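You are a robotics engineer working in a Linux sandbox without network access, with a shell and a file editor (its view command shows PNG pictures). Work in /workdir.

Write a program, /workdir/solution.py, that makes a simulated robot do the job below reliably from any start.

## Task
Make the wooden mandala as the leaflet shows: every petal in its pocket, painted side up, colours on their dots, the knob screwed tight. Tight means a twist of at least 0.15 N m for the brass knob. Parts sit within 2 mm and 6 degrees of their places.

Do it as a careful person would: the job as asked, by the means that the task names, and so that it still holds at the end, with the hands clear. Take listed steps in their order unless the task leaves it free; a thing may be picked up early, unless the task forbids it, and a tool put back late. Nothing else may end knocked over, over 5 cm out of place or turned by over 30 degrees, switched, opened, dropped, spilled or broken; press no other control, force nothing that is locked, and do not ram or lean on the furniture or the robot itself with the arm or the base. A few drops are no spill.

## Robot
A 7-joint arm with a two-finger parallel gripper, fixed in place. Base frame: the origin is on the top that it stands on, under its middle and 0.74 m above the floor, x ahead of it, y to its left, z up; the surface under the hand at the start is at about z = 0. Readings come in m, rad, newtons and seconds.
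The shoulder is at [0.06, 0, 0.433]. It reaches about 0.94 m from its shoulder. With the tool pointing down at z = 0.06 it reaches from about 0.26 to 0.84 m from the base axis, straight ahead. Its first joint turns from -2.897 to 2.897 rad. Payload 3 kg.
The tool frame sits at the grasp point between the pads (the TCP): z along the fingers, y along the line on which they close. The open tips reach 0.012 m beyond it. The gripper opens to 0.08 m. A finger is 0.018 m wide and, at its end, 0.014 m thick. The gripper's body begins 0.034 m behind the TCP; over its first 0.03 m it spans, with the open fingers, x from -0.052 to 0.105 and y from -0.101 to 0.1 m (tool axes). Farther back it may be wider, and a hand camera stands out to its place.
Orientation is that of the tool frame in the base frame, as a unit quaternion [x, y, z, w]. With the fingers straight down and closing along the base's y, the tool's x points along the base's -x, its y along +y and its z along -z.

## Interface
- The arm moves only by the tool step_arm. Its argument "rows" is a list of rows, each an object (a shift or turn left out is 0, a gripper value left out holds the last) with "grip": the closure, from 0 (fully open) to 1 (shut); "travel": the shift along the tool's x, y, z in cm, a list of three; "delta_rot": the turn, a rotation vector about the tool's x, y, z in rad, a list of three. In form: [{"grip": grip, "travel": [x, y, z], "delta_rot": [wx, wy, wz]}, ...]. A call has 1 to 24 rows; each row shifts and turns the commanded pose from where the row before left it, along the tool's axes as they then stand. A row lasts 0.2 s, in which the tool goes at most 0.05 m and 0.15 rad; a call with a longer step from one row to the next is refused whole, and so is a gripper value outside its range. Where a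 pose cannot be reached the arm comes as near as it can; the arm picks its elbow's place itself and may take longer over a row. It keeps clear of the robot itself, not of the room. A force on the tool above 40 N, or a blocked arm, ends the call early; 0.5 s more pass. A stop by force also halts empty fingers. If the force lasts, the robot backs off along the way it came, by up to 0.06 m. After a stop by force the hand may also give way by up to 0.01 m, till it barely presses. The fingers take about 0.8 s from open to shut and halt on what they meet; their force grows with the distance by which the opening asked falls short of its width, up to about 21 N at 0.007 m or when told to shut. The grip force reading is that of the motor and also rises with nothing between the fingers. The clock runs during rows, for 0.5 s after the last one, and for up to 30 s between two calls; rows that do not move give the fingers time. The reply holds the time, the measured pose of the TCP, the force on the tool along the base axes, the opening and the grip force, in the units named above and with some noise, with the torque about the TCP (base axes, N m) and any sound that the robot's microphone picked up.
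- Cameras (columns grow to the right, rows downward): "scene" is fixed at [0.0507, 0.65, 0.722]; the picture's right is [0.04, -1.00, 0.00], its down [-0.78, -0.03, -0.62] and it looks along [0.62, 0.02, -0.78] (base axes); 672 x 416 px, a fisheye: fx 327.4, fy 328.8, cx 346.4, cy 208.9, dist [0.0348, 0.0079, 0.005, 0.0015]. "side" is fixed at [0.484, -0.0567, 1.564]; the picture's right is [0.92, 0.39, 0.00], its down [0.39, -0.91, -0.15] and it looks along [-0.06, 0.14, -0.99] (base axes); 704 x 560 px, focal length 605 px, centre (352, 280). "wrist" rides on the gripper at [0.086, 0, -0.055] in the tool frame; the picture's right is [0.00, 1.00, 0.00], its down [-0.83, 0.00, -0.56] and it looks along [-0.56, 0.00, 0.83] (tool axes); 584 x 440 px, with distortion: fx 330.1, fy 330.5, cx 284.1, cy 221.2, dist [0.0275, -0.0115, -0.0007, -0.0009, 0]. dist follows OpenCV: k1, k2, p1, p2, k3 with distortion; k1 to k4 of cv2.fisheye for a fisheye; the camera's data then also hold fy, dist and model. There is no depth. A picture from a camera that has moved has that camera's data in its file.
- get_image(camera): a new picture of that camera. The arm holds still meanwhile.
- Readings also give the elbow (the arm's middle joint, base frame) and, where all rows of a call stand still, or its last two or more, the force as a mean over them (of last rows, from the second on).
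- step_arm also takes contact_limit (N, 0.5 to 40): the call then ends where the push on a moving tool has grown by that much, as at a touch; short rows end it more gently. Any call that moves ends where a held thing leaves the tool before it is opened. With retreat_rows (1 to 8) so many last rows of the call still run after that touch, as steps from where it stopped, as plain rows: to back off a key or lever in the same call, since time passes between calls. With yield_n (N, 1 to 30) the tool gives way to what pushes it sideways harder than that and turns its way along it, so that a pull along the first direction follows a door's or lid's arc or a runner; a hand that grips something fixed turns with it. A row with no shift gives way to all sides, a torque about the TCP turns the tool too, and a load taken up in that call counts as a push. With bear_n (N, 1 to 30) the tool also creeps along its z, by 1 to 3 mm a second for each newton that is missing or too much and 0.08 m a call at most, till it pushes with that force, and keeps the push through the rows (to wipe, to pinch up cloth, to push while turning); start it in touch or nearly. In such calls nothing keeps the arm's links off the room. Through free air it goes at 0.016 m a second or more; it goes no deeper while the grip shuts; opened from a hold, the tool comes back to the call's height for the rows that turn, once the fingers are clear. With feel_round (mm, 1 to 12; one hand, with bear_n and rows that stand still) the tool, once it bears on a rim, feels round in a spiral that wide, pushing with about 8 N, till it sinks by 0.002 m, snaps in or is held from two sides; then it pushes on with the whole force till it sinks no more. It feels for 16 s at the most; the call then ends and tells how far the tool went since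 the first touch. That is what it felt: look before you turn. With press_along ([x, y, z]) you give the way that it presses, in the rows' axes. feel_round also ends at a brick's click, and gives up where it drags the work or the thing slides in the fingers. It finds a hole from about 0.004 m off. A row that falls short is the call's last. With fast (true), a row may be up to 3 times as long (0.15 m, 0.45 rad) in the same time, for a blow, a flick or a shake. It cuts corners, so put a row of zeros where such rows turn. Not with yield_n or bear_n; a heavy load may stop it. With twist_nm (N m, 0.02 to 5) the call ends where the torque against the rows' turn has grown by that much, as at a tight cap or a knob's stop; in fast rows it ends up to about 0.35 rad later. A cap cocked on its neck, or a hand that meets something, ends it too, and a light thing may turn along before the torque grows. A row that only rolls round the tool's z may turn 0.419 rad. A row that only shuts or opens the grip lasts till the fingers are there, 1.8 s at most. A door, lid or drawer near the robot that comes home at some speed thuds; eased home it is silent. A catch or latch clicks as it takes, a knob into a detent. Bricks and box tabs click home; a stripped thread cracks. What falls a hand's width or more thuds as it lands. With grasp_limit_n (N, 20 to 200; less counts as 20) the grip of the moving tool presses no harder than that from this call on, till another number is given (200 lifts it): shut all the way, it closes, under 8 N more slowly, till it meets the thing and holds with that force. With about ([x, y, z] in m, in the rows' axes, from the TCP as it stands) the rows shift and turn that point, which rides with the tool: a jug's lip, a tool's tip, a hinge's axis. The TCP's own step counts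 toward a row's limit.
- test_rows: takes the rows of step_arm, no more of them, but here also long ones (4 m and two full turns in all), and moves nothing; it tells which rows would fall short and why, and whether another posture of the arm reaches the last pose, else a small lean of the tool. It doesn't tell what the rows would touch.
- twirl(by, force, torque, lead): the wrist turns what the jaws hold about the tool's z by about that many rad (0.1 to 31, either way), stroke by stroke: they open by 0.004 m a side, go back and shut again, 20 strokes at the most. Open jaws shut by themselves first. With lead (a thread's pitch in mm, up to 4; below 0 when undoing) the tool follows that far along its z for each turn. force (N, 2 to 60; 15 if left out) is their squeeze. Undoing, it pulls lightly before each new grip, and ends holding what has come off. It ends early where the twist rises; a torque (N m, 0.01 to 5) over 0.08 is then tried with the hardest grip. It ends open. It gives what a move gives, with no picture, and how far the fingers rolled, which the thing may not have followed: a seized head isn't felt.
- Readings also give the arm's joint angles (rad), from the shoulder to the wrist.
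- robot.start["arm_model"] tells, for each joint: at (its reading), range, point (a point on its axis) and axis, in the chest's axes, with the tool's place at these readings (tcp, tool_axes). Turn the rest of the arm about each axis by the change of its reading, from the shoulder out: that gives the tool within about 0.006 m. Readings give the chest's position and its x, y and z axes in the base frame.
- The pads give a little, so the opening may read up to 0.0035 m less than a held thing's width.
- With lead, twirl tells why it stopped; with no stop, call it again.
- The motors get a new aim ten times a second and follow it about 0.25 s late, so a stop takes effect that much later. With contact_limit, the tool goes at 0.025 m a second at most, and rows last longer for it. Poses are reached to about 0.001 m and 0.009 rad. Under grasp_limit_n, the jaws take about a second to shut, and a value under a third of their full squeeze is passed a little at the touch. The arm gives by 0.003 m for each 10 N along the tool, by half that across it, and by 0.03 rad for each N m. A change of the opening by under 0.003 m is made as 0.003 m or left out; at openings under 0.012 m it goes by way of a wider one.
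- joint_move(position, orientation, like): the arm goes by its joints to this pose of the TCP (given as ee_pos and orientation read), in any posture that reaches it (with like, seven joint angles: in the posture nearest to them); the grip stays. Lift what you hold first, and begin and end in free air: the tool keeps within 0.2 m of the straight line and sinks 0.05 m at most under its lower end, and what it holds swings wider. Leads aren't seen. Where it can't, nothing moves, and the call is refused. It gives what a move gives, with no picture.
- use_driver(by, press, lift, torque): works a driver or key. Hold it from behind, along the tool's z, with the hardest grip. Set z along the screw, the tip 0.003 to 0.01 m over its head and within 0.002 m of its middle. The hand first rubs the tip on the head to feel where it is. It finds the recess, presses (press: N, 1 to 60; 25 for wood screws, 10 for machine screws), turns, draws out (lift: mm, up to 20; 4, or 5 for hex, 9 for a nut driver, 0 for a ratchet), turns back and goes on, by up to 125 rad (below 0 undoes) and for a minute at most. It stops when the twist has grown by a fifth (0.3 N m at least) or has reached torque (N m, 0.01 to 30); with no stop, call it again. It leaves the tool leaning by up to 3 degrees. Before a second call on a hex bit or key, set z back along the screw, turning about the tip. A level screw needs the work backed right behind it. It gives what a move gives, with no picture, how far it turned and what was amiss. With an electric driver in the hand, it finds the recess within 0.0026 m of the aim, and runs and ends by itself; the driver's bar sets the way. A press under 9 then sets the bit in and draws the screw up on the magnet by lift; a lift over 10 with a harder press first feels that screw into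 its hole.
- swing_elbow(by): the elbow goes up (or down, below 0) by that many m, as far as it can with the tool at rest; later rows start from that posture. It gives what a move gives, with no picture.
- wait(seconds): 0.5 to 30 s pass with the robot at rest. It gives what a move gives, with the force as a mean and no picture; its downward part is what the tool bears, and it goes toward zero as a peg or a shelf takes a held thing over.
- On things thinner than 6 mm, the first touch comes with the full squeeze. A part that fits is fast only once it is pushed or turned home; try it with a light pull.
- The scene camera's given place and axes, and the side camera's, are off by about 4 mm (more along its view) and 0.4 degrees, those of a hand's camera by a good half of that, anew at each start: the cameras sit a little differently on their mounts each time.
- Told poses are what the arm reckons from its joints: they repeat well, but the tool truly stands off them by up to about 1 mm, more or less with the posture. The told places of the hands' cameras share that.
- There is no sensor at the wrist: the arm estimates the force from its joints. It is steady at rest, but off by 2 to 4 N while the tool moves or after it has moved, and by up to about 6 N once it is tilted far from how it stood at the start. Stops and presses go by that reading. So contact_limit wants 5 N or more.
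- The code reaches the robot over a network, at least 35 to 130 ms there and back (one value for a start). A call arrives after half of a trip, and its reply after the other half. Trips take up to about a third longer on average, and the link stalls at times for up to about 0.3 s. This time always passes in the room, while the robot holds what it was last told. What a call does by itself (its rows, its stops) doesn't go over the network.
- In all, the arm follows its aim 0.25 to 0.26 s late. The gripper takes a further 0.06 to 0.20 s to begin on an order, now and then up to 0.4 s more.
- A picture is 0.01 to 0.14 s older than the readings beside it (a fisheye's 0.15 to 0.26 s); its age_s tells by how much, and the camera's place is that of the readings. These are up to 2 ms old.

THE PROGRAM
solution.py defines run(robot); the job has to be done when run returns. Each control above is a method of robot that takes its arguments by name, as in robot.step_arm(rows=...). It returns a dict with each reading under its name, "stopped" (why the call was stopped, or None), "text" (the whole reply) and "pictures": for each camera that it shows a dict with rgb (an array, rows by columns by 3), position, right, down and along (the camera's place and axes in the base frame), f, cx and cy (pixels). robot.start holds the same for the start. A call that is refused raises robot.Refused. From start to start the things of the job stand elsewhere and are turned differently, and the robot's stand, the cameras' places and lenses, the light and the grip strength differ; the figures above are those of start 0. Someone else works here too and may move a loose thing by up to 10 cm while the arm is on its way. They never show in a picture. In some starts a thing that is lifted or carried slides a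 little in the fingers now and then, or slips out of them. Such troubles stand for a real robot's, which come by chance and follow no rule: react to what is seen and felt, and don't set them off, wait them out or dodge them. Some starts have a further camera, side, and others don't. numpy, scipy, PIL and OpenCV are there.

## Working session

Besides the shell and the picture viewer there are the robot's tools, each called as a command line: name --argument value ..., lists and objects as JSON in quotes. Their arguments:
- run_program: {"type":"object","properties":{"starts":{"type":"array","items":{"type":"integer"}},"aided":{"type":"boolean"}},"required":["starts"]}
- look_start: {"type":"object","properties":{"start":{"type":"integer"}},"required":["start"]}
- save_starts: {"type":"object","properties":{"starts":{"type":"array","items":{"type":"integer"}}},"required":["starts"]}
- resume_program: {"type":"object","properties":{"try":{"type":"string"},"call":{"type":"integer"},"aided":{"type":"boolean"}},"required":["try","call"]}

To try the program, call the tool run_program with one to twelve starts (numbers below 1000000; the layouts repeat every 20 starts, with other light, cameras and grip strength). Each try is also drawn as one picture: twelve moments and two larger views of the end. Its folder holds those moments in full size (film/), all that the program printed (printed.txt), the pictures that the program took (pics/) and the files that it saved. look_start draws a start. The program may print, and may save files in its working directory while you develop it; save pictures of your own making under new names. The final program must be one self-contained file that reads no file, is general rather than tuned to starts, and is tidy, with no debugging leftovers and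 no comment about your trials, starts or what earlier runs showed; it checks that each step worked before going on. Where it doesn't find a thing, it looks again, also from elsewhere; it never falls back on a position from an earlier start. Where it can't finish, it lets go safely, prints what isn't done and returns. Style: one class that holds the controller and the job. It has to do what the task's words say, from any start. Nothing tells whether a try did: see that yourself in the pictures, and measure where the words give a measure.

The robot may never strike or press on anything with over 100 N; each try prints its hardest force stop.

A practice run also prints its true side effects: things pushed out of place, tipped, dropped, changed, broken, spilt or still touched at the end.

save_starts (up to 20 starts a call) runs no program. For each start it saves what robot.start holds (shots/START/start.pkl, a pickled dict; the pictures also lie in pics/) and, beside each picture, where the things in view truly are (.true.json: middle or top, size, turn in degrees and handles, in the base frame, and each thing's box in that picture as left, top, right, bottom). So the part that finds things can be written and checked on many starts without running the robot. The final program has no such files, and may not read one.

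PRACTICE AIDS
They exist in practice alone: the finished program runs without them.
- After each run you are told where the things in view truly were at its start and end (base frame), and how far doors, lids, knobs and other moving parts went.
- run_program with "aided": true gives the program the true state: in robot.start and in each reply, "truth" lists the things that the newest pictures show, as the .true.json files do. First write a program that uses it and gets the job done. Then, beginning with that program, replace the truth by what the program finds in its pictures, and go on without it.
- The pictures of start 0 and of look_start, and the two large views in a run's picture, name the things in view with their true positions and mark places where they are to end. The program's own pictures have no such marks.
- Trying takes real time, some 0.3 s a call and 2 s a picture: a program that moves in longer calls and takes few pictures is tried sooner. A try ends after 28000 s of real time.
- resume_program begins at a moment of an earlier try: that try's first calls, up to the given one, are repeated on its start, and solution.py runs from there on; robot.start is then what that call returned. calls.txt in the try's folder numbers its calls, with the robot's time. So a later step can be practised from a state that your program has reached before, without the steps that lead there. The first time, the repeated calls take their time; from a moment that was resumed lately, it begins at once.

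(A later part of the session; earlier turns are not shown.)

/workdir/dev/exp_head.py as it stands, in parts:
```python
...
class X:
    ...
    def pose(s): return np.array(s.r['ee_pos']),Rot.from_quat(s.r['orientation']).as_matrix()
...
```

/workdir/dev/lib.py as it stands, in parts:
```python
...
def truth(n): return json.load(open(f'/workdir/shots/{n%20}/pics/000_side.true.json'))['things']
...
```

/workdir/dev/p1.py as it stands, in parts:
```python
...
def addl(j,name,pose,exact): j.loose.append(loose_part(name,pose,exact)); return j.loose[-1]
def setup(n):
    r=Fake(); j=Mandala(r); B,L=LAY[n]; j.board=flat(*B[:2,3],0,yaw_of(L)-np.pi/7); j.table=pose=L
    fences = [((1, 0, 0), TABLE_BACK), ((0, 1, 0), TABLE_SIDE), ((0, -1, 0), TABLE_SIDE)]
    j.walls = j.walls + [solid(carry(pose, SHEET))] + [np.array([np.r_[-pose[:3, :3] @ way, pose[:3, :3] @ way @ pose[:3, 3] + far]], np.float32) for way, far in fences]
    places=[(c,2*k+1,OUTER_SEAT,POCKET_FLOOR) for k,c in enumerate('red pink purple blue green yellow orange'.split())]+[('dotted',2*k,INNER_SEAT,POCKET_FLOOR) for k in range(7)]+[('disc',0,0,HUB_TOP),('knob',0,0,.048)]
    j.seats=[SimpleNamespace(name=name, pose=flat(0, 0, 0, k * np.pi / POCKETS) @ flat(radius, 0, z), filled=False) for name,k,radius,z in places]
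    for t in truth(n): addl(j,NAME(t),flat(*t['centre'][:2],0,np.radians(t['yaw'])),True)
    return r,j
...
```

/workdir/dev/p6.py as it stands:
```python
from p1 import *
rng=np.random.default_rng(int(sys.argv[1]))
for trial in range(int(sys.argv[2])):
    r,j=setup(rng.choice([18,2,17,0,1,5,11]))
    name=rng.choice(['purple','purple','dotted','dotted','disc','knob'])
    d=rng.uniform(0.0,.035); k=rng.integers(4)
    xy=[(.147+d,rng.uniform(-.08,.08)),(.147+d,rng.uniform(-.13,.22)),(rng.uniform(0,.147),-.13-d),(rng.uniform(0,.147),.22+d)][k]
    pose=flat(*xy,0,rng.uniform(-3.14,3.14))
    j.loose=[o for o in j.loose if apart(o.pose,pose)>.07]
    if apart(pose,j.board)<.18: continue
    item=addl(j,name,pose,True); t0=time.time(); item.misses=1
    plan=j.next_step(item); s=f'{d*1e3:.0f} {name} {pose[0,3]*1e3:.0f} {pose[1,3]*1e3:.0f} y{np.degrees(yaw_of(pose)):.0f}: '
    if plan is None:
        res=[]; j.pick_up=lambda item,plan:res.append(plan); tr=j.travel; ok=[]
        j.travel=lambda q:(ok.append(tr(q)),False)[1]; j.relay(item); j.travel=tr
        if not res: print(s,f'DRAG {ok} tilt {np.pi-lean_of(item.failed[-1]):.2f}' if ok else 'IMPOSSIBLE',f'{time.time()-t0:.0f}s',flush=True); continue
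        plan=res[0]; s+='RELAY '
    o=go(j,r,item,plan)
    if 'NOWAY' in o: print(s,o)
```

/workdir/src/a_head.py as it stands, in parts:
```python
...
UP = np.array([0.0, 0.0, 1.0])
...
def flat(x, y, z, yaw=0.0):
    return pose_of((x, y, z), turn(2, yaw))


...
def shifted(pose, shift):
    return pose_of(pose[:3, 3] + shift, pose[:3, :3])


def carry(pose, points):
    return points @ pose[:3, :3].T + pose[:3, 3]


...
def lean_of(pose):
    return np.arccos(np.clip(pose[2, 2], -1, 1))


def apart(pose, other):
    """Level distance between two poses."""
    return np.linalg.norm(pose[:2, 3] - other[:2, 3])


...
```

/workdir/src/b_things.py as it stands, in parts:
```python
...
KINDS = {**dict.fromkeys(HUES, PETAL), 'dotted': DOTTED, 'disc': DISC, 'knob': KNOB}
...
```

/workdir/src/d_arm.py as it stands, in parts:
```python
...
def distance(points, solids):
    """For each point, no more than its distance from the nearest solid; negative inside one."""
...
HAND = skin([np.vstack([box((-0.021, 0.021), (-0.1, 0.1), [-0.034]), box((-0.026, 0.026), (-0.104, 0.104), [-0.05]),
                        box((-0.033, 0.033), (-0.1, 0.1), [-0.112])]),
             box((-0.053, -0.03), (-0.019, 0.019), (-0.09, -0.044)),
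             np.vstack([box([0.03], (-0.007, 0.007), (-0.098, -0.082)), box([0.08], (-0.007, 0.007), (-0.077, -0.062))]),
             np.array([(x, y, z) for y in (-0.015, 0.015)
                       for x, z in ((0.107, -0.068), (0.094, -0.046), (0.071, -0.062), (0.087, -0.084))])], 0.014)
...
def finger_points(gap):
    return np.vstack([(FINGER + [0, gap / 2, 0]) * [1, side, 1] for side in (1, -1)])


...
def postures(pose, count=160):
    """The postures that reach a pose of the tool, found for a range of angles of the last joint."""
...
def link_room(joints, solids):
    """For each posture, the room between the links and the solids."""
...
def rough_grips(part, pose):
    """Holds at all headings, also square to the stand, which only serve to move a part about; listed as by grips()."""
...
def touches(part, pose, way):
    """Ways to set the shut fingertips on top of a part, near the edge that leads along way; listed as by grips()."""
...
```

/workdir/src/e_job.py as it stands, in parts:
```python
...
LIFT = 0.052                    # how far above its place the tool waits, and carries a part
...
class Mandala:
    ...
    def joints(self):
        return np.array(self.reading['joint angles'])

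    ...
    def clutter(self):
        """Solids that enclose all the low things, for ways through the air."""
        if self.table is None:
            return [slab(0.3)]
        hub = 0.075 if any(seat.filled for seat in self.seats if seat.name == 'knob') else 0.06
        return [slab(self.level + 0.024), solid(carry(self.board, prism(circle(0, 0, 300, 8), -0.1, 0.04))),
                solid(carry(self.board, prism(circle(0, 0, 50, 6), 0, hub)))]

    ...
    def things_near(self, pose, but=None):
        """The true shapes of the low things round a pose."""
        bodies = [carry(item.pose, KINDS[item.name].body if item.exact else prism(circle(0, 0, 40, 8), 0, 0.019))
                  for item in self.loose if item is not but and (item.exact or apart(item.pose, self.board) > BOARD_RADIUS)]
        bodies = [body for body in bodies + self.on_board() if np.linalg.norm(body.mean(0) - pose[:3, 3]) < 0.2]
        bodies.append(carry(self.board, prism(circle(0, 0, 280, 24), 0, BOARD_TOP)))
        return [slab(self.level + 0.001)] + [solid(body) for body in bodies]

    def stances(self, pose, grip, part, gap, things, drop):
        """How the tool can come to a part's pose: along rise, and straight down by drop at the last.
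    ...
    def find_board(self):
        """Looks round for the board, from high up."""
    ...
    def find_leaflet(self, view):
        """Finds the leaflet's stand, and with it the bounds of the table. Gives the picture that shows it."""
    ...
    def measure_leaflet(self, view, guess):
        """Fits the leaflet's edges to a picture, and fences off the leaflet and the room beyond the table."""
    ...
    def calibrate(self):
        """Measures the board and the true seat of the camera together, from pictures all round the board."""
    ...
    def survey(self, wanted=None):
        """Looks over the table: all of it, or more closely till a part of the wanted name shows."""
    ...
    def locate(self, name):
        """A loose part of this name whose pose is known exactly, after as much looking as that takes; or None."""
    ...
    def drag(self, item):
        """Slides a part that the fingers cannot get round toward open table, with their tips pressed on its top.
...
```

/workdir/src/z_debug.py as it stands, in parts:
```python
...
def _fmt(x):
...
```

View /workdir/runs/032_start122/film.png

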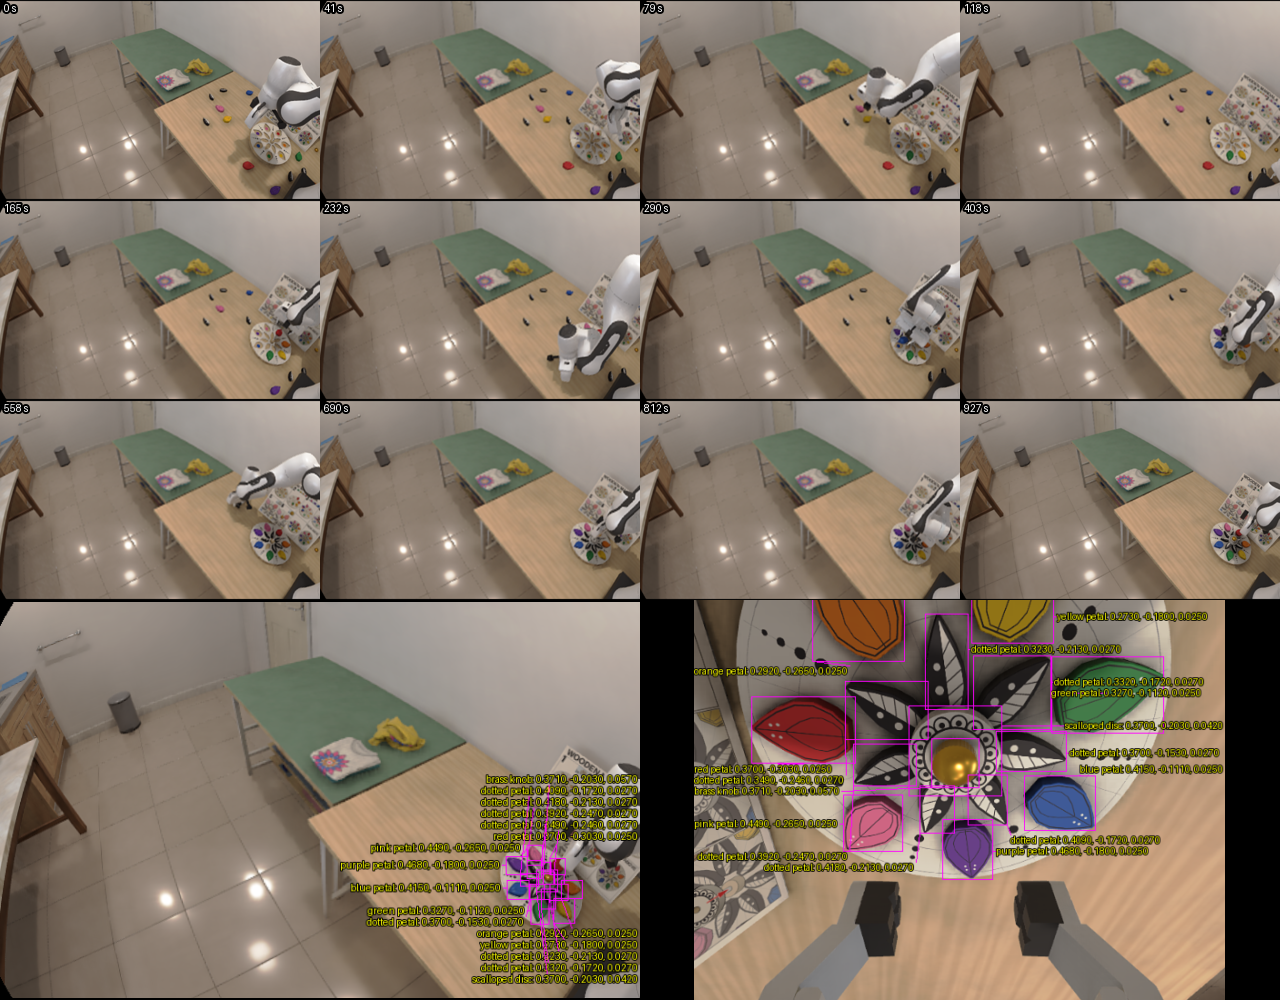

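```bash
cd /workdir; sed -n '242,275p;468,500p;612,700p' runs/032_start122/trace.txt | cut -c1-230
```

```text
  > relay {name=purple pose=<185.7 -0.8 -0.5 y-107.6 l0.0> exact=True misses=0} @196.2
    > pick_up {name=purple pose=<185.7 -0.8 -0.5 y-107.6 l0.0> exact=True misses=0} {cost=4.835 grip=<-0.2 0.2 17.2 y93.6 l154.2> width=0.06089 opening=0.07389 pose=<369.7 23.4 1.5 y-62.6 l0.0> rise=[ 0.025 -0.006  0.042] fall=[0.
      - travel [ 0.022  0.791 -0.267  2.525 -2.538 -0.363 -0.587] = True  cpu 0.2
        pic 33 call 148
          fit purple 0.85 <184.6 -0.4 -0.6 y-108.0 l0.1> [ 0.  -1.2 -0.1  0.7  1.5 -6.7]
          fit purple 0.88 <184.7 -0.5 -0.5 y-107.8 l0.0> [ 0.  -0.1 -0.   0.   0.   2.9]
      - confirm {name=purple pose=<184.7 -0.5 -0.5 y-107.8 l0.0> exact=True misses=0} view = True  cpu 0.1
        shut 0.0602 42.6
    < pick_up = True <7.2 0.2 15.3 y93.3 l154.0> cpu 0.3
    > put_down <369.7 23.4 1.5 y-62.6 l0.0> @213.2
      - travel [ 0.091  0.475  0.01   2.616 -0.408  0.501 -3.18 ] = True  cpu 1.3
    < put_down = True  cpu 1.3
  < relay = None  cpu 3.4
  > locate purple @235.6
      - travel [ 0.19   0.303 -0.084  2.738 -0.252  0.385 -0.17 ] = True  cpu 0.0
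        pic 34 call 169
    - look_at [0.37  0.023 0.01 ] 0.19 = view  cpu 0.2
        fit purple 1.00 <371.1 23.1 -0.8 y-62.3 l0.2> [-0.   0.4 -0.3  3.3 -0.3 35. ]
        fit purple 1.00 <370.9 23.1 -0.5 y-62.3 l0.0> [-0.  -0.  -0.   0.  -0.  -0.1]
    - note_parts view False purple = None dotted(569,-212) dotted*(717,17) dotted(836,-154) blue(718,-446) dotted(841,-296) disc(-52,-309) knob(90,-455) dotted(-2,-427) dotted*(102,-222) dotted*(162,-130) purple*(371,23) cpu 0.5
  < locate = {name=purple pose=<370.9 23.1 -0.5 y-62.3 l0.0> exact=True misses=0}  cpu 0.7
  - next_step {name=purple pose=<370.9 23.1 -0.5 y-62.3 l0.0> exact=True misses=0} = {cost=1.094 grip=<-7.0 0.0 19.2 y180.0 l180.0> width=0.0412 opening=0.0542 pose=<468.8 -180.6 16.6 y12.9 l0.0> rise=[0.    0.    0.052] fall=[0. 
  > pick_up {name=purple pose=<370.9 23.1 -0.5 y-62.3 l0.0> exact=True misses=0} {cost=1.094 grip=<-7.0 0.0 19.2 y180.0 l180.0> width=0.0412 opening=0.0542 pose=<468.8 -180.6 16.6 y12.9 l0.0> rise=[0.    0.    0.052] fall=[0.    0
    - travel [ 0.353  0.541  0.021  2.599  1.793 -0.011 -0.335] = True  cpu 0.0
      pic 35 call 172
        fit purple 0.99 <370.9 22.7 -0.2 y-62.3 l0.2> [ 0.3 -0.2  0.3  3.1 -2.3  0.3]
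        fit purple 0.98 <370.9 22.6 -0.4 y-62.3 l0.0> [-0.1 -0.1  0.1  0.  -0.  -0.2]
    - confirm {name=purple pose=<370.9 22.6 -0.4 y-62.3 l0.0> exact=True misses=0} view = True  cpu 0.1
      shut 0.0406 42.8
  < pick_up = True <-7.1 0.0 18.9 y-179.8 l179.7> cpu 0.2
  > insert {cost=1.094 grip=<-7.0 0.0 19.2 y180.0 l180.0> width=0.0412 opening=0.0542 pose=<468.8 -180.6 16.6 y12.9 l0.0> rise=[0.    0.    0.052] fall=[0.    0.    0.052]} @254.8
    - travel [-0.421  0.517 -0.003  2.511  0.012  0.113 -0.659] = True  cpu 0.0
      pic 36 call 179
        fit purple 0.88 <469.0 -181.1 69.5 y12.1 l0.3> [ -0.   -0.6   0.3   3.2  -3.7 -10.5]
        fit dotted 0.99 <849.0 -155.9 -0.5 y-16.4 l0.0> [-0.  -0.   0.   0.   0.   0.2]
    - note_parts view False dotted = None dotted*(849,-156) dotted(841,-296) disc(-52,-309) knob(90,-455) dotted(-2,-427) cpu 0.6
  < locate = {name=dotted pose=<849.0 -155.9 -0.5 y-16.4 l0.0> exact=True misses=0}  cpu 0.7
  - next_step {name=dotted pose=<849.0 -155.9 -0.5 y-16.4 l0.0> exact=True misses=0} = {cost=2.791 grip=<1.5 0.0 21.7 y-0.0 l162.8> width=0.023 opening=0.036 pose=<323.5 -213.5 16.5 y-167.1 l0.0> rise=[0.    0.    0.052] fall=[0. 
  > pick_up {name=dotted pose=<849.0 -155.9 -0.5 y-16.4 l0.0> exact=True misses=0} {cost=2.791 grip=<1.5 0.0 21.7 y-0.0 l162.8> width=0.023 opening=0.036 pose=<323.5 -213.5 16.5 y-167.1 l0.0> rise=[0.    0.    0.052] fall=[0.    0
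    - travel [-0.198  1.261  0.007  1.072 -0.067  0.511 -3.   ] = True  cpu 0.0
      pic 58 call 308
        fit dotted 0.98 <848.7 -156.1 -0.1 y-16.5 l0.1> [-0.2 -0.3  0.4 -0.2  1.9 -2.6]
        fit dotted 0.98 <848.5 -156.0 -0.5 y-16.5 l0.0> [ 0.  -0.   0.  -0.   0.   0.2]
    - confirm {name=dotted pose=<848.5 -156.0 -0.5 y-16.5 l0.0> exact=True misses=0} view = True  cpu 0.1
      shut 0.0224 43.2
  < pick_up = True <-8.5 0.0 20.6 y0.1 l162.8> cpu 0.1
  > insert {cost=2.791 grip=<1.5 0.0 21.7 y-0.0 l162.8> width=0.023 opening=0.036 pose=<323.5 -213.5 16.5 y-167.1 l0.0> rise=[0.    0.    0.052] fall=[0.    0.    0.052]} @423.9
    - travel [-0.091  0.457 -0.442  2.708 -0.044  0.24  -0.695] = True  cpu 0.6
      pic 59 call 316
        fit dotted 0.98 <325.3 -213.4 68.4 y-167.0 l0.4> [ -1.    0.1   0.8 -10.6   0.6   2.4]
    - track_held view = True <-9.2 -0.1 19.5 y-0.1 l162.7> world <325.3 -213.4 68.4 y-167.0 l0.4> cpu 0.0
    - track_board view = True <370.7 -202.3 -0.3 y-12.8 l0.0> cpu 0.0
  < insert = False  cpu 0.7
  > lay_aside @429.3
    > put_down <369.7 23.4 -0.5 y-167.0 l0.0> @429.3
      - travel [ 0.18   0.432 -0.078  2.724 -0.036  0.284 -0.083] = True  cpu 0.2
    < put_down = True  cpu 0.2
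  < lay_aside = None  cpu 0.2
  > locate dotted @440.6
      - travel [0.019 0.305 0.042 2.729 0.014 0.405 0.048] = True  cpu 0.0
        pic 60 call 326
    - look_at [0.37  0.023 0.01 ] 0.19 = view  cpu 0.1
        fit dotted 0.99 <369.7 22.6 -0.4 y-167.1 l0.0> [-0.  -0.1  0.1  0.2 -0.7  1. ]
        fit dotted 0.99 <369.7 22.6 -0.5 y-167.1 l0.0> [-0. -0.  0.  0. -0.  0.]
    - note_parts view False dotted = None dotted(841,-296) disc(-52,-309) knob(90,-455) dotted(-2,-427) dotted*(370,23) cpu 0.6
  < locate = {name=dotted pose=<369.7 22.6 -0.5 y-167.1 l0.0> exact=True misses=0}  cpu 0.8
  - next_step {name=dotted pose=<369.7 22.6 -0.5 y-167.1 l0.0> exact=True misses=0} = {cost=2.36 grip=<1.5 0.0 20.8 y-0.0 l171.4> width=0.023 opening=0.036 pose=<323.2 -213.2 16.7 y-167.1 l0.0> rise=[0.    0.    0.052] fall=[0.   
    - travel [-0.386  0.964 -0.002  1.568  0.003  0.61  -0.047] = True  cpu 0.0
      pic 73 call 410
        fit dotted 0.99 <693.0 -258.6 -0.2 y160.4 l0.1> [-0.1 -0.2  0.3 -0.   1.8  0.4]
        fit dotted 0.98 <693.3 -258.7 -0.5 y160.4 l0.0> [ 0.  -0.   0.  -0.   0.   0.4]
    - confirm {name=dotted pose=<693.3 -258.7 -0.5 y160.4 l0.0> exact=True misses=0} view = True  cpu 0.0
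      shut 0.0224 42.9
  < pick_up = True <-1.6 0.0 19.5 y0.0 l179.7> cpu 0.1
  > insert {cost=2.053 grip=<1.5 0.0 19.6 y-0.0 l180.0> width=0.023 opening=0.036 pose=<370.9 -153.8 16.7 y90.1 l0.0> rise=[0.    0.    0.052] fall=[0.    0.    0.052]} @560.8
    - travel [-0.455  0.435  0.002  2.79   0.012 -0.084  1.105] = True  cpu 0.5
      pic 74 call 418
        fit dotted 0.97 <370.6 -153.1 68.6 y89.7 l0.7> [  1.   -0.3   0.4  10.6   1.  -11.3]
    - track_held view = True <-0.6 0.3 19.1 y0.6 l179.3> world <370.6 -153.1 68.6 y89.7 l0.7> cpu 0.0
    - track_board view = True <371.0 -202.7 -0.4 y-12.8 l0.1> cpu 0.1
    - close_in <370.3 -153.2 43.1 y90.7 l179.2> = True [-0.84  0.2   0.57 -1.57 -0.42  3.45] cpu 0.0
        call 425 step_arm [0.3698, -0.1531, 0.0422] F [0.9, -1.1, -0.3] [0.24, 0.01, 0.12] gap 0.0221 43.3 stopped in row 4: the force on the tool changed by as much as was aske 
        call 426 step_arm [0.3698, -0.153, 0.0422] F [1.4, -0.3, 0.4] [0.22, 0.13, 0.16] gap 0.0221 42.8 stopped in row 2: the force on the tool changed by as much as was aske 
    - feel_to <369.4 -153.0 35.1 y90.8 l179.4> 0.001 = False  cpu 0.0
      pic 75 call 428
        fit dotted 0.98 <370.7 -155.9 68.4 y90.3 l1.3> [ -2.2  -0.2   0.4  -1.2 -18.4   5.9]
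    - track_held view = True <-2.8 0.5 18.7 y0.3 l178.5> world <370.7 -155.9 68.4 y90.3 l1.3> cpu 0.0
    - track_board view = True <371.0 -202.8 -0.5 y-12.8 l0.1> cpu 0.1
    - close_in <370.3 -150.7 42.7 y90.4 l178.5> = True [-0.36 -0.41 -0.35 -0.24  1.27  0.68] cpu 0.0
        call 435 step_arm [0.3702, -0.151, 0.0411] F [0.6, -0.1, -0.5] [0.24, 0.07, 0.08] gap 0.0221 42.0 stopped in row 5: the force on the tool changed by as much as was aske 
        call 436 step_arm [0.3704, -0.1505, 0.0403] F [1.5, -0.9, -0.8] [0.33, 0.07, 0.03] gap 0.0221 43.6 stopped in row 4: the force on the tool changed by as much as was aske 
    - feel_to <369.7 -150.4 35.9 y90.2 l178.3> 0.001 = False  cpu 0.0
      pic 76 call 438
        fit dotted 0.98 <370.5 -154.0 68.4 y89.9 l0.3> [-0.3 -0.1 -0.2 -2.1  4.8  1.4]
    - track_held view = True <-3.1 0.6 19.0 y0.2 l178.8> world <370.5 -154.0 68.4 y89.9 l0.3> cpu 0.0
    - track_board view = True <371.1 -202.6 -0.2 y-12.8 l0.1> cpu 0.0
    - close_in <370.3 -149.6 43.2 y90.2 l178.8> = True [ 0.02  0.14  0.8   6.32 -0.56 -1.41] cpu 0.0
  < insert = True  cpu 1.0
  > verify {name=dotted pose=<-10.9 47.6 17.0 y102.9 l0.0> filled=False} @594.4
      pic 77 call 446
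    - track_board view = True <370.9 -202.6 -0.5 y-12.8 l0.0> cpu 0.0
        fit dotted 0.98 <370.2 -153.7 16.5 y89.8 l0.2> [ 0.1  0.6 -0.   1.8  3.4 -4.4]
    - sits {name=dotted pose=<-10.9 47.6 17.0 y102.9 l0.0> filled=True} view = True  cpu 0.0
  < verify = True  cpu 0.1
< fit = True  cpu 8.1
> review @594.4
    - travel [-0.729  0.372  0.031  2.288  0.21   1.059  0.193] = True  cpu 0.0
      pic 78 call 449
  - look_at [ 0.371 -0.203 -0.   ] 0.27 0 = view  cpu 0.2
  - track_board view = True <370.8 -203.0 -0.5 y-12.9 l0.1> cpu 0.1
      fit purple 0.91 <468.0 -180.6 18.0 y13.0 l0.4> [-0.6  0.3  1.4 -3.5  6.9  2.9]
  - sits {name=purple pose=<90.4 43.5 17.0 y25.7 l0.0> filled=True} view = False  cpu 0.0
      fit blue 0.95 <414.6 -112.5 18.0 y63.9 l1.3> [ 0.2 -0.2  1.5 -1.5 21.5 -5.9]
  - sits {name=blue pose=<22.3 97.8 17.0 y77.1 l0.0> filled=True} view = False  cpu 0.0
      fit green 0.97 <327.2 -112.8 16.9 y115.9 l0.6> [-0.1  0.2  0.5  1.2  9.4  3.2]
  - sits {name=green pose=<-62.5 78.4 17.0 y128.6 l0.0> filled=True} view = True  cpu 0.0
      fit yellow 0.98 <273.0 -180.7 16.0 y166.8 l0.6> [ 0.   0.1 -0.4 -2.3  8.8 -6.7]
  - sits {name=yellow pose=<-100.3 0.0 17.0 y180.0 l0.0> filled=True} view = True  cpu 0.0
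      fit orange 0.99 <292.5 -265.4 16.7 y-141.3 l0.8> [-0.2 -0.1  0.2  5.  11.6  3.1]
  - sits {name=orange pose=<-62.5 -78.4 17.0 y-128.6 l0.0> filled=True} view = True  cpu 0.0
      fit red 0.97 <370.7 -303.7 17.2 y-89.5 l0.9> [ 0.4 -0.1  0.6 11.3 11.7  8.9]
  - sits {name=red pose=<22.3 -97.8 17.0 y-77.1 l0.0> filled=True} view = True  cpu 0.0
      fit pink 0.99 <449.3 -265.6 16.4 y-38.8 l0.6> [ 0.1  0.  -0.2  9.8  6.8 -3.3]
  - sits {name=pink pose=<90.4 -43.5 17.0 y-25.7 l0.0> filled=True} view = True  cpu 0.0
      fit dotted 1.00 <418.5 -213.7 17.0 y-12.5 l0.3> [ 0.1  0.2  0.5 -4.3  3.1  6.2]
  - sits {name=dotted pose=<48.8 0.0 17.0 y0.0 l0.0> filled=True} view = True  cpu 0.0
      fit dotted 1.00 <408.7 -172.9 16.8 y38.5 l0.4> [-0.4 -0.1  0.3  5.8 -4.9 -1.3]
  - sits {name=dotted pose=<30.4 38.2 17.0 y51.4 l0.0> filled=True} view = True  cpu 0.0
      fit dotted 1.00 <370.3 -154.1 16.8 y89.8 l0.2> [ 0.1  0.5  0.3 -2.6 -0.6 -3.6]
  - sits {name=dotted pose=<-10.9 47.6 17.0 y102.9 l0.0> filled=True} view = True  cpu 0.0
      fit dotted 1.00 <332.1 -172.5 16.9 y141.9 l0.2> [ 0.5  0.3  0.5  0.8 -4.4  8.2]
  - sits {name=dotted pose=<-44.0 21.2 17.0 y154.3 l0.0> filled=True} view = True  cpu 0.0
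      fit dotted 1.00 <322.9 -213.6 16.8 y-166.9 l0.4> [ 0.3 -0.3  0.3  6.2 -2.9  3.7]
  - sits {name=dotted pose=<-44.0 -21.2 17.0 y-154.3 l0.0> filled=True} view = True  cpu 0.0
      fit dotted 1.00 <349.3 -246.9 16.7 y-115.9 l0.6> [ 0.1 -0.4  0.2  1.2 -9.7 -3.7]
  - sits {name=dotted pose=<-10.9 -47.6 17.0 y-102.9 l0.0> filled=True} view = True  cpu 0.0
      fit dotted 1.00 <391.7 -247.3 17.1 y-64.3 l0.0> [ 0.2 -0.4  0.6 -1.   0.9  0.4]
  - sits {name=dotted pose=<30.4 -38.2 17.0 y-51.4 l0.0> filled=True} view = True  cpu 0.0
  > verify {name=purple pose=<90.4 43.5 17.0 y25.7 l0.0> filled=True} @598.1
      pic 79 call 450
    - track_board view = True <370.7 -203.1 -0.7 y-12.8 l0.1> cpu 0.0
        fit purple 0.90 <467.9 -180.5 17.7 y13.0 l0.4> [-0.6  0.3  1.4  1.2  7.6  2.7]
    - sits {name=purple pose=<90.4 43.5 17.0 y25.7 l0.0> filled=True} view = False  cpu 0.0
      - travel [-0.498  0.377  0.023  2.584 -0.034  0.179 -0.967] = True  cpu 0.0
        pic 80 call 452
    - look_at [ 0.469 -0.181  0.016] 0.2 0.6 = view  cpu 0.1
    - track_board view = True <371.0 -202.6 -0.5 y-12.8 l0.0> cpu 0.1
        fit purple 0.95 <468.4 -180.0 17.0 y13.0 l0.5> [-0.3  0.3  0.4  7.8  3.4  1.9]
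    - sits {name=purple pose=<90.4 43.5 17.0 y25.7 l0.0> filled=True} view = True  cpu 0.0
  < verify = True  cpu 0.3
  > verify {name=blue pose=<22.3 97.8 17.0 y77.1 l0.0> filled=True} @601.1
      pic 81 call 453
    - track_board view = True <371.0 -202.6 -0.5 y-12.8 l0.0> cpu 0.1
        fit blue 0.96 <415.0 -111.7 16.9 y64.0 l0.1> [ 0.7 -0.2  0.3 -1.8 -0.1 -5.9]
    - sits {name=blue pose=<22.3 97.8 17.0 y77.1 l0.0> filled=True} view = True  cpu 0.0
  < verify = True  cpu 0.1
```

```bash
cd /workdir/dev; export OMP_NUM_THREADS=1 OPENBLAS_NUM_THREADS=1; (timeout 400 python p6.py 1 30 > o1.txt 2>&1 &) ; timeout 400 python p6.py 2 30 > o2.txt 2>&1; sleep 5; cat o1.txt o2.txt
```

```text
1 dotted 48 -131 y-71:  DRAG [True] tilt 0.90 1s
5 dotted 152 -38 y-5:  IMPOSSIBLE 3s
4 dotted 151 85 y10:  DRAG [True] tilt 0.90 1s
6 disc 62 -136 y48:  DRAG [True] tilt 0.57 2s
25 disc 172 21 y112:  IMPOSSIBLE 3s
15 disc 45 -145 y-86:  IMPOSSIBLE 2s
30 dotted 42 -160 y-89:  IMPOSSIBLE 2s
20 dotted 23 -150 y-128:  IMPOSSIBLE 2s
16 knob 163 6 y-177:  IMPOSSIBLE 2s
7 knob 154 -10 y147:  IMPOSSIBLE 2s
2 knob 9 -132 y-16:  IMPOSSIBLE 1s
12 knob 159 37 y164:  IMPOSSIBLE 1s
```

```bash
cd /workdir/dev; cat lib.py; cat > q1.py <<'E'
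from lib import *
# how close do parts lie to the robot's axis / plate in the 20 layouts
rows=[]
for n in range(20):
    for t in truth(n):
        x,y=t['centre'][:2]
        d=np.hypot(max(x-.147,-.2-x,0),max(y-.22,-.13-y,0))
        rows.append((np.hypot(x-.06,y),np.hypot(x,y),d,n,t['name'],x,y))
rows.sort()
for r in rows[:25]: print('%.3f %.3f %.3f'%r[:3],r[3:])
print(sorted(r[1] for r in rows)[:10], max(r[0] for r in rows))
E
python q1.py
```

```text
import sys,glob,pickle,time,json
for f in sorted(glob.glob('/workdir/src/[a-y]_*.py')): exec(compile(open(f).read(),f,'exec'))
np.set_printoptions(suppress=True,linewidth=200,precision=4)
def save(path,rgb): cv2.imwrite(path,np.ascontiguousarray(np.clip(rgb,0,255).astype(np.uint8)[...,::-1]))
def logof(run): return pickle.load(open(f'/workdir/runs/{run}/log.pkl','rb'))
def toolpose(r): return pose_of(r['ee_pos'],Rotation.from_quat(r['orientation']).as_matrix())
def overlay(view,items,scale=2):
    im=cv2.resize(np.clip(view.rgb*(1-0.3*view.hidden[...,None]),0,255).astype(np.uint8),None,fx=scale,fy=scale,interpolation=cv2.INTER_CUBIC)
    for pts in items:
        for u in project(view,pts): cv2.circle(im,tuple(np.clip(np.round(((u+.5)*scale-.5)*16),-1e6,1e6).astype(int).tolist()),12,(0,255,255),-1,cv2.LINE_AA,4)
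    return im
def sheet(ims,n,path='/workdir/v/a.png'):
    ims=list(ims)
    while len(ims)%n: ims.append(ims[0]*0)
    save(path,np.vstack([np.hstack(ims[k:k+n]) for k in range(0,len(ims),n)]))
def truth(n): return json.load(open(f'/workdir/shots/{n%20}/pics/000_side.true.json'))['things']
def fingers0(tool,gap):
    out=[]
    for s in (1,-1):
        out.append(carry(tool,np.array([(x,s*(gap/2+y),z) for x in(-.009,.009) for y,z in((0,.012),(.014,.012),(0,-.008),(.016,-.008))])))
        out.append(carry(tool,np.array([(x,s*(gap/2+y),z) for x in(-.011,.011) for y,z in((0,-.006),(.016,-.006),(0.01,-.045),(.032,-.045))])))
    return out
def calib(views,board,mount=np.zeros(6),reaches=(6,3,2)):
    step=np.r_[np.zeros(6),mount]
    for reach in reaches:
        pose=nudge(board,step[:6])
        for v in views: v.camera=nudge(v.told,step[6:])
        E=[find_edges(v,bluish(v.rgb),BOARD,refine(v,bluish(v.rgb),BOARD,pose,[.01,.01,.005,.005,.005,.05],(reach,3))[1],2) for v in views]
        f=lambda s: np.concatenate([edge_errors(v,e,nudge(board,s[:6]),nudge(v.told,s[6:])) for v,e in zip(views,E)])
        step=solve(f,step,np.array([.02,.02,.005,1e-5,1e-5,.1,.005,.005,.005,.01,.01,.01]),reach/2)
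    for v in views: v.camera=nudge(v.told,step[6:])
    return nudge(board,step[:6]),step[6:],f(step).std()
def calib(views,board,mount=np.zeros(6)):
    E=[]
    for v in views:
        im=bluish(v.rgb); q,p=refine(v,im,BOARD,board,[.01,.01,.005,.01,.01,.05],(12,5,2)); E.append(find_edges(v,im,BOARD,p,2))
    f=lambda s: np.concatenate([edge_errors(v,e,nudge(board,s[:6]),nudge(nudge(v.told,s[6:12]),s[12+6*i:18+6*i])) for i,(v,e) in enumerate(zip(views,E))])
    sp=np.r_[[.02,.02,.002,1e-5,1e-5,.1,.004,.004,.004,.006,.006,.006],[3e-4,3e-4,3e-4,6e-4,6e-4,6e-4]*len(views)]
    step=np.zeros(len(sp))
    for tol in (3,0.4): step=solve(f,step,sp,tol)
    for v in views: v.camera=nudge(v.told,step[6:12])
    return nudge(board,step[:6]),step[6:12],f(step).std()
def backproject(v,pose,z,uv):
    K=np.array([[v.focal[0],0,v.centre[0]],[0,v.focal[1],v.centre[1]],[0,0,1]])
    n=cv2.undistortPoints(uv.reshape(-1,1,2).astype(float),K,v.dist).reshape(-1,2); c=np.linalg.inv(pose)@v.camera
    r=np.c_[n,np.ones(len(n))]@c[:3,:3].T; return (c[:3,3]+r*((z-c[2,3])/r[:,2])[:,None])[:,:2]
def segdist(P,path):
    a,b=path[:-1],path[1:]; d=b-a; t=np.clip(((P[:,None]-a)*d).sum(2)/(d*d).sum(1),0,1); w=P[:,None]-a-t[...,None]*d
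    D=np.linalg.norm(w,axis=2); j=D.argmin(1); i=np.arange(len(P)); return D[i,j]*np.sign(w[i,j,0]*d[j,1]-w[i,j,1]*d[j,0])
0.125 0.185 0.038 (2, 'purple petal', 0.185, 0.0)
0.127 0.187 0.039 (18, 'purple petal', 0.186, -0.015)
0.146 0.166 0.014 (8, 'dotted petal', 0.082, -0.144)
0.148 0.205 0.052 (14, 'purple petal', 0.199, -0.05)
0.149 0.166 0.018 (11, 'purple petal', 0.076, -0.148)
0.156 0.215 0.067 (6, 'dotted petal', 0.214, 0.023)
0.157 0.185 0.020 (16, 'purple petal', 0.108, -0.15)
0.158 0.217 0.068 (13, 'dotted petal', 0.215, -0.029)
0.165 0.207 0.014 (2, 'dotted petal', 0.161, -0.13)
0.173 0.232 0.081 (5, 'orange petal', 0.228, -0.043)
0.174 0.233 0.084 (8, 'orange petal', 0.231, -0.034)
0.176 0.205 0.035 (17, 'dotted petal', 0.122, -0.165)
0.177 0.169 0.039 (17, 'purple petal', 0.008, -0.169)
0.180 0.213 0.031 (19, 'purple petal', 0.14, -0.161)
0.183 0.237 0.072 (9, 'purple petal', 0.219, -0.091)
0.184 0.210 0.046 (7, 'purple petal', 0.114, -0.176)
0.184 0.243 0.093 (0, 'purple petal', 0.24, -0.04)
0.194 0.187 0.057 (10, 'dotted petal', 0.008, -0.187)
0.197 0.250 0.078 (8, 'purple petal', 0.225, -0.108)
0.199 0.250 0.075 (13, 'brass knob', 0.222, -0.116)
0.200 0.260 0.113 (9, 'dotted petal', 0.26, -0.008)
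0.206 0.223 0.074 (10, 'purple petal', 0.09, -0.204)
0.208 0.203 0.073 (2, 'orange petal', 0.013, -0.203)
0.208 0.234 0.068 (15, 'dotted petal', 0.125, -0.198)
0.211 0.219 0.081 (3, 'dotted petal', 0.06, -0.211)
[np.float64(0.16571059109181888), np.float64(0.16637307474468335), np.float64(0.16918924315688633), np.float64(0.18483506160899235), np.float64(0.185), np.float64(0.18660385848100783), np.float64(0.18717104476921637), np.float64(0.2034158302591025), np.float64(0.20518528212325562), np.float64(0.20520477577288498)] 0.8353951160977661
```

```bash
cd /workdir/dev; export OMP_NUM_THREADS=1 OPENBLAS_NUM_THREADS=1; cat > p7.py <<'E'
from p1 import *
import collections
def why(j,pose,grip,part,gap,things,drop):
    tool = pose @ grip
    back = -tool[:3, 2] * [1, 1, 0]
    height = max(LIFT - drop, 0.012)
    for toll, rise in ((0, height * UP), (0.2, height * (0.8 * UP + 1.2 * back)), (0.4, height * (0.55 * UP + 2 * back))):
        shifts = np.array([0 * UP] + [drop * UP + share * rise for share in (0, 0.25, 0.5, 0.75, 1)])[:, None]
        hand, tips, load = (points + shifts for points in (carry(tool, HAND), carry(tool, finger_points(gap)), carry(pose, part.body)))
        if distance(tips[0], things).min() < 0.0002: return 'tips'
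        if distance(hand[0], j.walls).min() < 0.003: return 'hand-wall%d'%np.argmin([distance(hand[0],[w]).min() for w in j.walls])
        room = min(distance(np.hstack([hand, tips, load]), j.walls).min(), distance(hand, things).min())
        if room > 0.003 and distance(np.hstack([tips, load])[2:], things).min() > 0.0002: break
        r=('handthings' if distance(hand, things).min()<.003 else 'handwalls' if distance(hand,j.walls).min()<.003 else 'tipwalls' if distance(tips,j.walls).min()<.003 else 'loadwalls' if distance(load,j.walls).min()<.003 else 'tipsthings')
        if np.linalg.norm(back) < 0.1: return r
    else: return r
    if not len(postures(tool)): return 'noposture'
    low, high = (joints[link_room(joints, j.walls + j.clutter()) > 0.004] if len(joints) else joints for joints in (postures(tool), postures(shifted(tool, drop * UP + rise))))
    if not len(low): return 'links low'
    if not len(high): return 'links high'
    return 'ok' if j.stances(pose,grip,part,gap,things,drop) else 'change'
if __name__=='__main__':
  for name,x,y,yaw in [('disc',172,21,0),('dotted',42,-160,-89),('dotted',23,-150,-128),('disc',45,-145,0),('knob',163,6,0),('purple',170,0,90),('purple',170,0,0)]:
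    for n in (0,1,2,5,11,17,18):
        r,j=setup(n); pose=flat(x/1e3,y/1e3,0,np.radians(yaw)); j.loose=[o for o in j.loose if apart(o.pose,pose)>.07]
        if apart(pose,j.board)<.18: continue
        item=addl(j,name,pose,True); part=KINDS[name]; things=j.things_near(pose,item)
        way=np.array([.045,0,0]) if x>150 else np.array([0,-.045,0])
        c=collections.Counter(why(j,pose,g,part,0.005,things,.003) for _,g,_ in touches(part,pose,way))
        c2=collections.Counter(why(j,pose,g,part,w+0.005,things,.003) for _,g,w in rough_grips(part,pose))
        print(name,x,y,n,'touch',dict(c),'| grips ok',c2['ok'])
E
python p7.py
```

```text
disc 172 21 0 touch {'hand-wall2': 31, 'hand-wall5': 80, 'hand-wall0': 39, 'links low': 7, 'handthings': 10, 'handwalls': 2, 'hand-wall3': 21, 'ok': 2} | grips ok 1
disc 172 21 2 touch {'hand-wall2': 31, 'hand-wall5': 80, 'hand-wall0': 39, 'links low': 7, 'handthings': 6, 'handwalls': 3, 'ok': 5, 'hand-wall3': 21} | grips ok 1
disc 172 21 5 touch {'hand-wall2': 31, 'hand-wall5': 80, 'hand-wall0': 39, 'handthings': 20, 'hand-wall3': 21, 'handwalls': 1} | grips ok 0
disc 172 21 17 touch {'hand-wall2': 31, 'hand-wall5': 80, 'hand-wall0': 39, 'handthings': 16, 'handwalls': 2, 'links low': 3, 'hand-wall3': 21} | grips ok 0
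disc 172 21 18 touch {'hand-wall2': 31, 'hand-wall5': 80, 'hand-wall0': 39, 'links low': 3, 'handthings': 16, 'hand-wall3': 21, 'handwalls': 2} | grips ok 0
dotted 42 -160 0 touch {'hand-wall3': 19, 'hand-wall9': 56, 'hand-wall5': 41, 'hand-wall0': 44, 'hand-wall2': 32} | grips ok 0
dotted 42 -160 1 touch {'hand-wall3': 20, 'hand-wall2': 41, 'hand-wall5': 42, 'hand-wall0': 65, 'ok': 18, 'links low': 6} | grips ok 28
dotted 42 -160 2 touch {'hand-wall3': 20, 'hand-wall2': 41, 'hand-wall5': 42, 'hand-wall0': 65, 'ok': 15, 'links low': 4, 'handthings': 5} | grips ok 28
dotted 42 -160 5 touch {'hand-wall3': 20, 'hand-wall2': 41, 'hand-wall5': 42, 'hand-wall0': 65, 'ok': 15, 'links low': 9} | grips ok 28
dotted 42 -160 11 touch {'hand-wall3': 20, 'hand-wall2': 41, 'hand-wall5': 42, 'hand-wall0': 65, 'ok': 18, 'links low': 6} | grips ok 28
dotted 42 -160 17 touch {'hand-wall3': 20, 'hand-wall2': 41, 'hand-wall5': 42, 'hand-wall0': 65, 'ok': 18, 'links low': 6} | grips ok 28
dotted 42 -160 18 touch {'hand-wall3': 20, 'hand-wall2': 41, 'hand-wall5': 42, 'hand-wall0': 65, 'ok': 7, 'links high': 1, 'links low': 12, 'hand-wall9': 4} | grips ok 14
dotted 23 -150 0 touch {'hand-wall3': 34, 'hand-wall9': 69, 'hand-wall5': 34, 'hand-wall2': 33, 'hand-wall0': 22} | grips ok 0
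dotted 23 -150 1 touch {'hand-wall3': 42, 'hand-wall5': 35, 'hand-wall2': 42, 'hand-wall0': 59, 'ok': 10, 'links low': 4} | grips ok 15
dotted 23 -150 2 touch {'hand-wall3': 42, 'hand-wall5': 35, 'hand-wall2': 42, 'hand-wall0': 59, 'ok': 10, 'links low': 4} | grips ok 15
dotted 23 -150 5 touch {'hand-wall3': 42, 'hand-wall5': 35, 'hand-wall2': 42, 'hand-wall0': 59, 'ok': 4, 'links high': 5, 'links low': 5} | grips ok 9
dotted 23 -150 11 touch {'hand-wall3': 42, 'hand-wall5': 35, 'hand-wall2': 42, 'hand-wall0': 59, 'ok': 10, 'links low': 4} | grips ok 15
dotted 23 -150 17 touch {'hand-wall3': 42, 'hand-wall5': 35, 'hand-wall2': 42, 'hand-wall0': 59, 'ok': 10, 'links low': 4} | grips ok 15
dotted 23 -150 18 touch {'hand-wall3': 42, 'hand-wall5': 35, 'hand-wall2': 42, 'hand-wall0': 59, 'handwalls': 5, 'hand-wall9': 9} | grips ok 0
disc 45 -145 0 touch {'hand-wall3': 26, 'hand-wall2': 45, 'hand-wall5': 35, 'hand-wall0': 47, 'hand-wall9': 39} | grips ok 0
disc 45 -145 1 touch {'hand-wall3': 26, 'hand-wall2': 51, 'hand-wall5': 36, 'hand-wall0': 62, 'ok': 9, 'handwalls': 2, 'handthings': 6} | grips ok 12
disc 45 -145 2 touch {'hand-wall3': 26, 'hand-wall2': 51, 'hand-wall5': 36, 'hand-wall0': 62, 'ok': 8, 'handwalls': 1, 'handthings': 8} | grips ok 12
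disc 45 -145 5 touch {'hand-wall3': 26, 'hand-wall2': 51, 'hand-wall5': 36, 'hand-wall0': 62, 'ok': 8, 'handwalls': 2, 'handthings': 6, 'links low': 1} | grips ok 6
disc 45 -145 11 touch {'hand-wall3': 26, 'hand-wall2': 51, 'hand-wall5': 36, 'hand-wall0': 62, 'ok': 9, 'handwalls': 2, 'handthings': 6} | grips ok 12
disc 45 -145 17 touch {'hand-wall3': 26, 'hand-wall2': 51, 'hand-wall5': 36, 'hand-wall0': 62, 'ok': 9, 'handwalls': 2, 'handthings': 6} | grips ok 12
disc 45 -145 18 touch {'hand-wall3': 26, 'hand-wall2': 51, 'hand-wall5': 36, 'hand-wall0': 62, 'ok': 3, 'handwalls': 2, 'links low': 6, 'handthings': 5, 'hand-wall9': 1} | grips ok 0
knob 163 6 0 touch {'hand-wall2': 36, 'hand-wall5': 95, 'links low': 1, 'handthings': 2, 'hand-wall0': 24, 'hand-wall3': 34} | grips ok 0
knob 163 6 2 touch {'hand-wall2': 36, 'hand-wall5': 95, 'links low': 1, 'handthings': 2, 'hand-wall0': 24, 'hand-wall3': 34} | grips ok 0
knob 163 6 5 touch {'hand-wall2': 36, 'hand-wall5': 95, 'handthings': 3, 'hand-wall0': 24, 'hand-wall3': 34} | grips ok 0
knob 163 6 17 touch {'hand-wall2': 36, 'hand-wall5': 95, 'handthings': 3, 'hand-wall0': 24, 'hand-wall3': 34} | grips ok 0
knob 163 6 18 touch {'hand-wall2': 36, 'hand-wall5': 95, 'links low': 1, 'handthings': 2, 'hand-wall0': 24, 'hand-wall3': 34} | grips ok 0
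purple 170 0 0 touch {'hand-wall2': 32, 'hand-wall5': 87, 'hand-wall0': 34, 'handthings': 11, 'ok': 2, 'links low': 1, 'hand-wall3': 24, 'handwalls': 1} | grips ok 0
purple 170 0 2 touch {'hand-wall2': 32, 'hand-wall5': 87, 'hand-wall0': 34, 'ok': 5, 'links low': 3, 'handthings': 6, 'hand-wall3': 24, 'handwalls': 1} | grips ok 0
purple 170 0 5 touch {'hand-wall2': 32, 'hand-wall5': 87, 'hand-wall0': 34, 'ok': 2, 'handthings': 11, 'links low': 1, 'hand-wall3': 24, 'handwalls': 1} | grips ok 0
purple 170 0 17 touch {'hand-wall2': 32, 'hand-wall5': 87, 'hand-wall0': 34, 'handthings': 15, 'hand-wall3': 24} | grips ok 0
purple 170 0 18 touch {'hand-wall2': 32, 'hand-wall5': 87, 'hand-wall0': 34, 'ok': 3, 'links low': 2, 'handthings': 10, 'hand-wall3': 24} | grips ok 0
purple 170 0 0 touch {'hand-wall2': 31, 'hand-wall5': 89, 'hand-wall0': 36, 'handthings': 10, 'ok': 3, 'links low': 2, 'hand-wall3': 20, 'handwalls': 1} | grips ok 0
purple 170 0 2 touch {'hand-wall2': 31, 'hand-wall5': 89, 'hand-wall0': 36, 'ok': 6, 'links low': 3, 'handthings': 6, 'hand-wall3': 20, 'handwalls': 1} | grips ok 0
purple 170 0 5 touch {'hand-wall2': 31, 'hand-wall5': 89, 'hand-wall0': 36, 'handthings': 12, 'ok': 2, 'links low': 1, 'hand-wall3': 20, 'handwalls': 1} | grips ok 0
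purple 170 0 17 touch {'hand-wall2': 31, 'hand-wall5': 89, 'hand-wall0': 36, 'handthings': 16, 'hand-wall3': 20} | grips ok 0
purple 170 0 18 touch {'hand-wall2': 31, 'hand-wall5': 89, 'hand-wall0': 36, 'ok': 2, 'handthings': 13, 'hand-wall3': 20, 'links low': 1} | grips ok 0
```

```bash
cd /workdir/dev; cat EXP_tumble.py | head -40; cat > EXP.py <<'E'
def experiment(job, r):
    job.rise(max(0.0, 0.42 - job.tool[2, 3]))
    view, job.board = job.find_board()
    view = job.find_leaflet(view)
    job.calibrate(); job.measure_leaflet(view, job.table); job.survey()
    for name in ('purple', 'dotted', 'disc', 'knob'):
        item = job.locate(name)
        before = item.pose.copy()
        ok = job.drag(item)
        aim = item.pose.copy()
        item.exact = False
        again = job.locate(name)
        print(name, ok, _fmt(before), 'aim', _fmt(aim), 'got', _fmt(again.pose), 'tilt', np.round(np.pi - lean_of(item.failed[-1]), 2) if ok else None)
E
```

```text
def _near(name):
    t = _LOG[-1][3]; t = t['things'] if isinstance(t, dict) else t
    return t
def _tell(job, item, tag):
    c = carry(item.pose, np.array([0, 0, KINDS[item.name].height / 2]))
    t = min([x for x in _near(item.name) if item.name in x['name']] or [None], key=lambda x: x and np.linalg.norm(np.array(x['centre']) - c))
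    _say('STATE', tag, item.name, np.round(c * 1e3, 1), f'y{np.degrees(yaw_of(item.pose)):.0f} l{np.degrees(lean_of(item.pose)):.0f}', t and (t['centre'], t['yaw'], t['tilt']), 'pic', len(_LOG) - 1)
def experiment(job, r):
    job.rise(max(0.0, 0.42 - job.tool[2, 3]))
    view, job.board = job.find_board()
    view = job.find_leaflet(view)
    job.calibrate(); job.measure_leaflet(view, job.table); job.survey()
    for name in ('knob', 'disc'):
        part = KINDS[name]; goal = 'down'; item = job.locate(name)
        for step in range(12):
            if item is None: _say('LOST'); break
            _tell(job, item, goal)
            lean = lean_of(item.pose)
            if goal == 'down' and lean > 2.3: goal = 'up'
            if goal == 'up' and lean < TUMBLED: break
            if goal == 'down':
                item.pose = flipped(part, item.pose)
                job.confirm = lambda item, view: True
            job.turn_over(item)
            if goal == 'down': del job.confirm; job.facing = -job.facing
            if job.still_holds(): job.lay_aside()
            if any(item is o for o in job.loose): _say('NOT TAKEN'); item.exact = False; item.pose = flat(*item.pose[:2, 3], job.level)
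            else: item = job.loose[-1]
            others = [o for o in job.loose if o is not item and o.name == name]
            for o in others: o.misses = 3
            item = job.locate(name)
```

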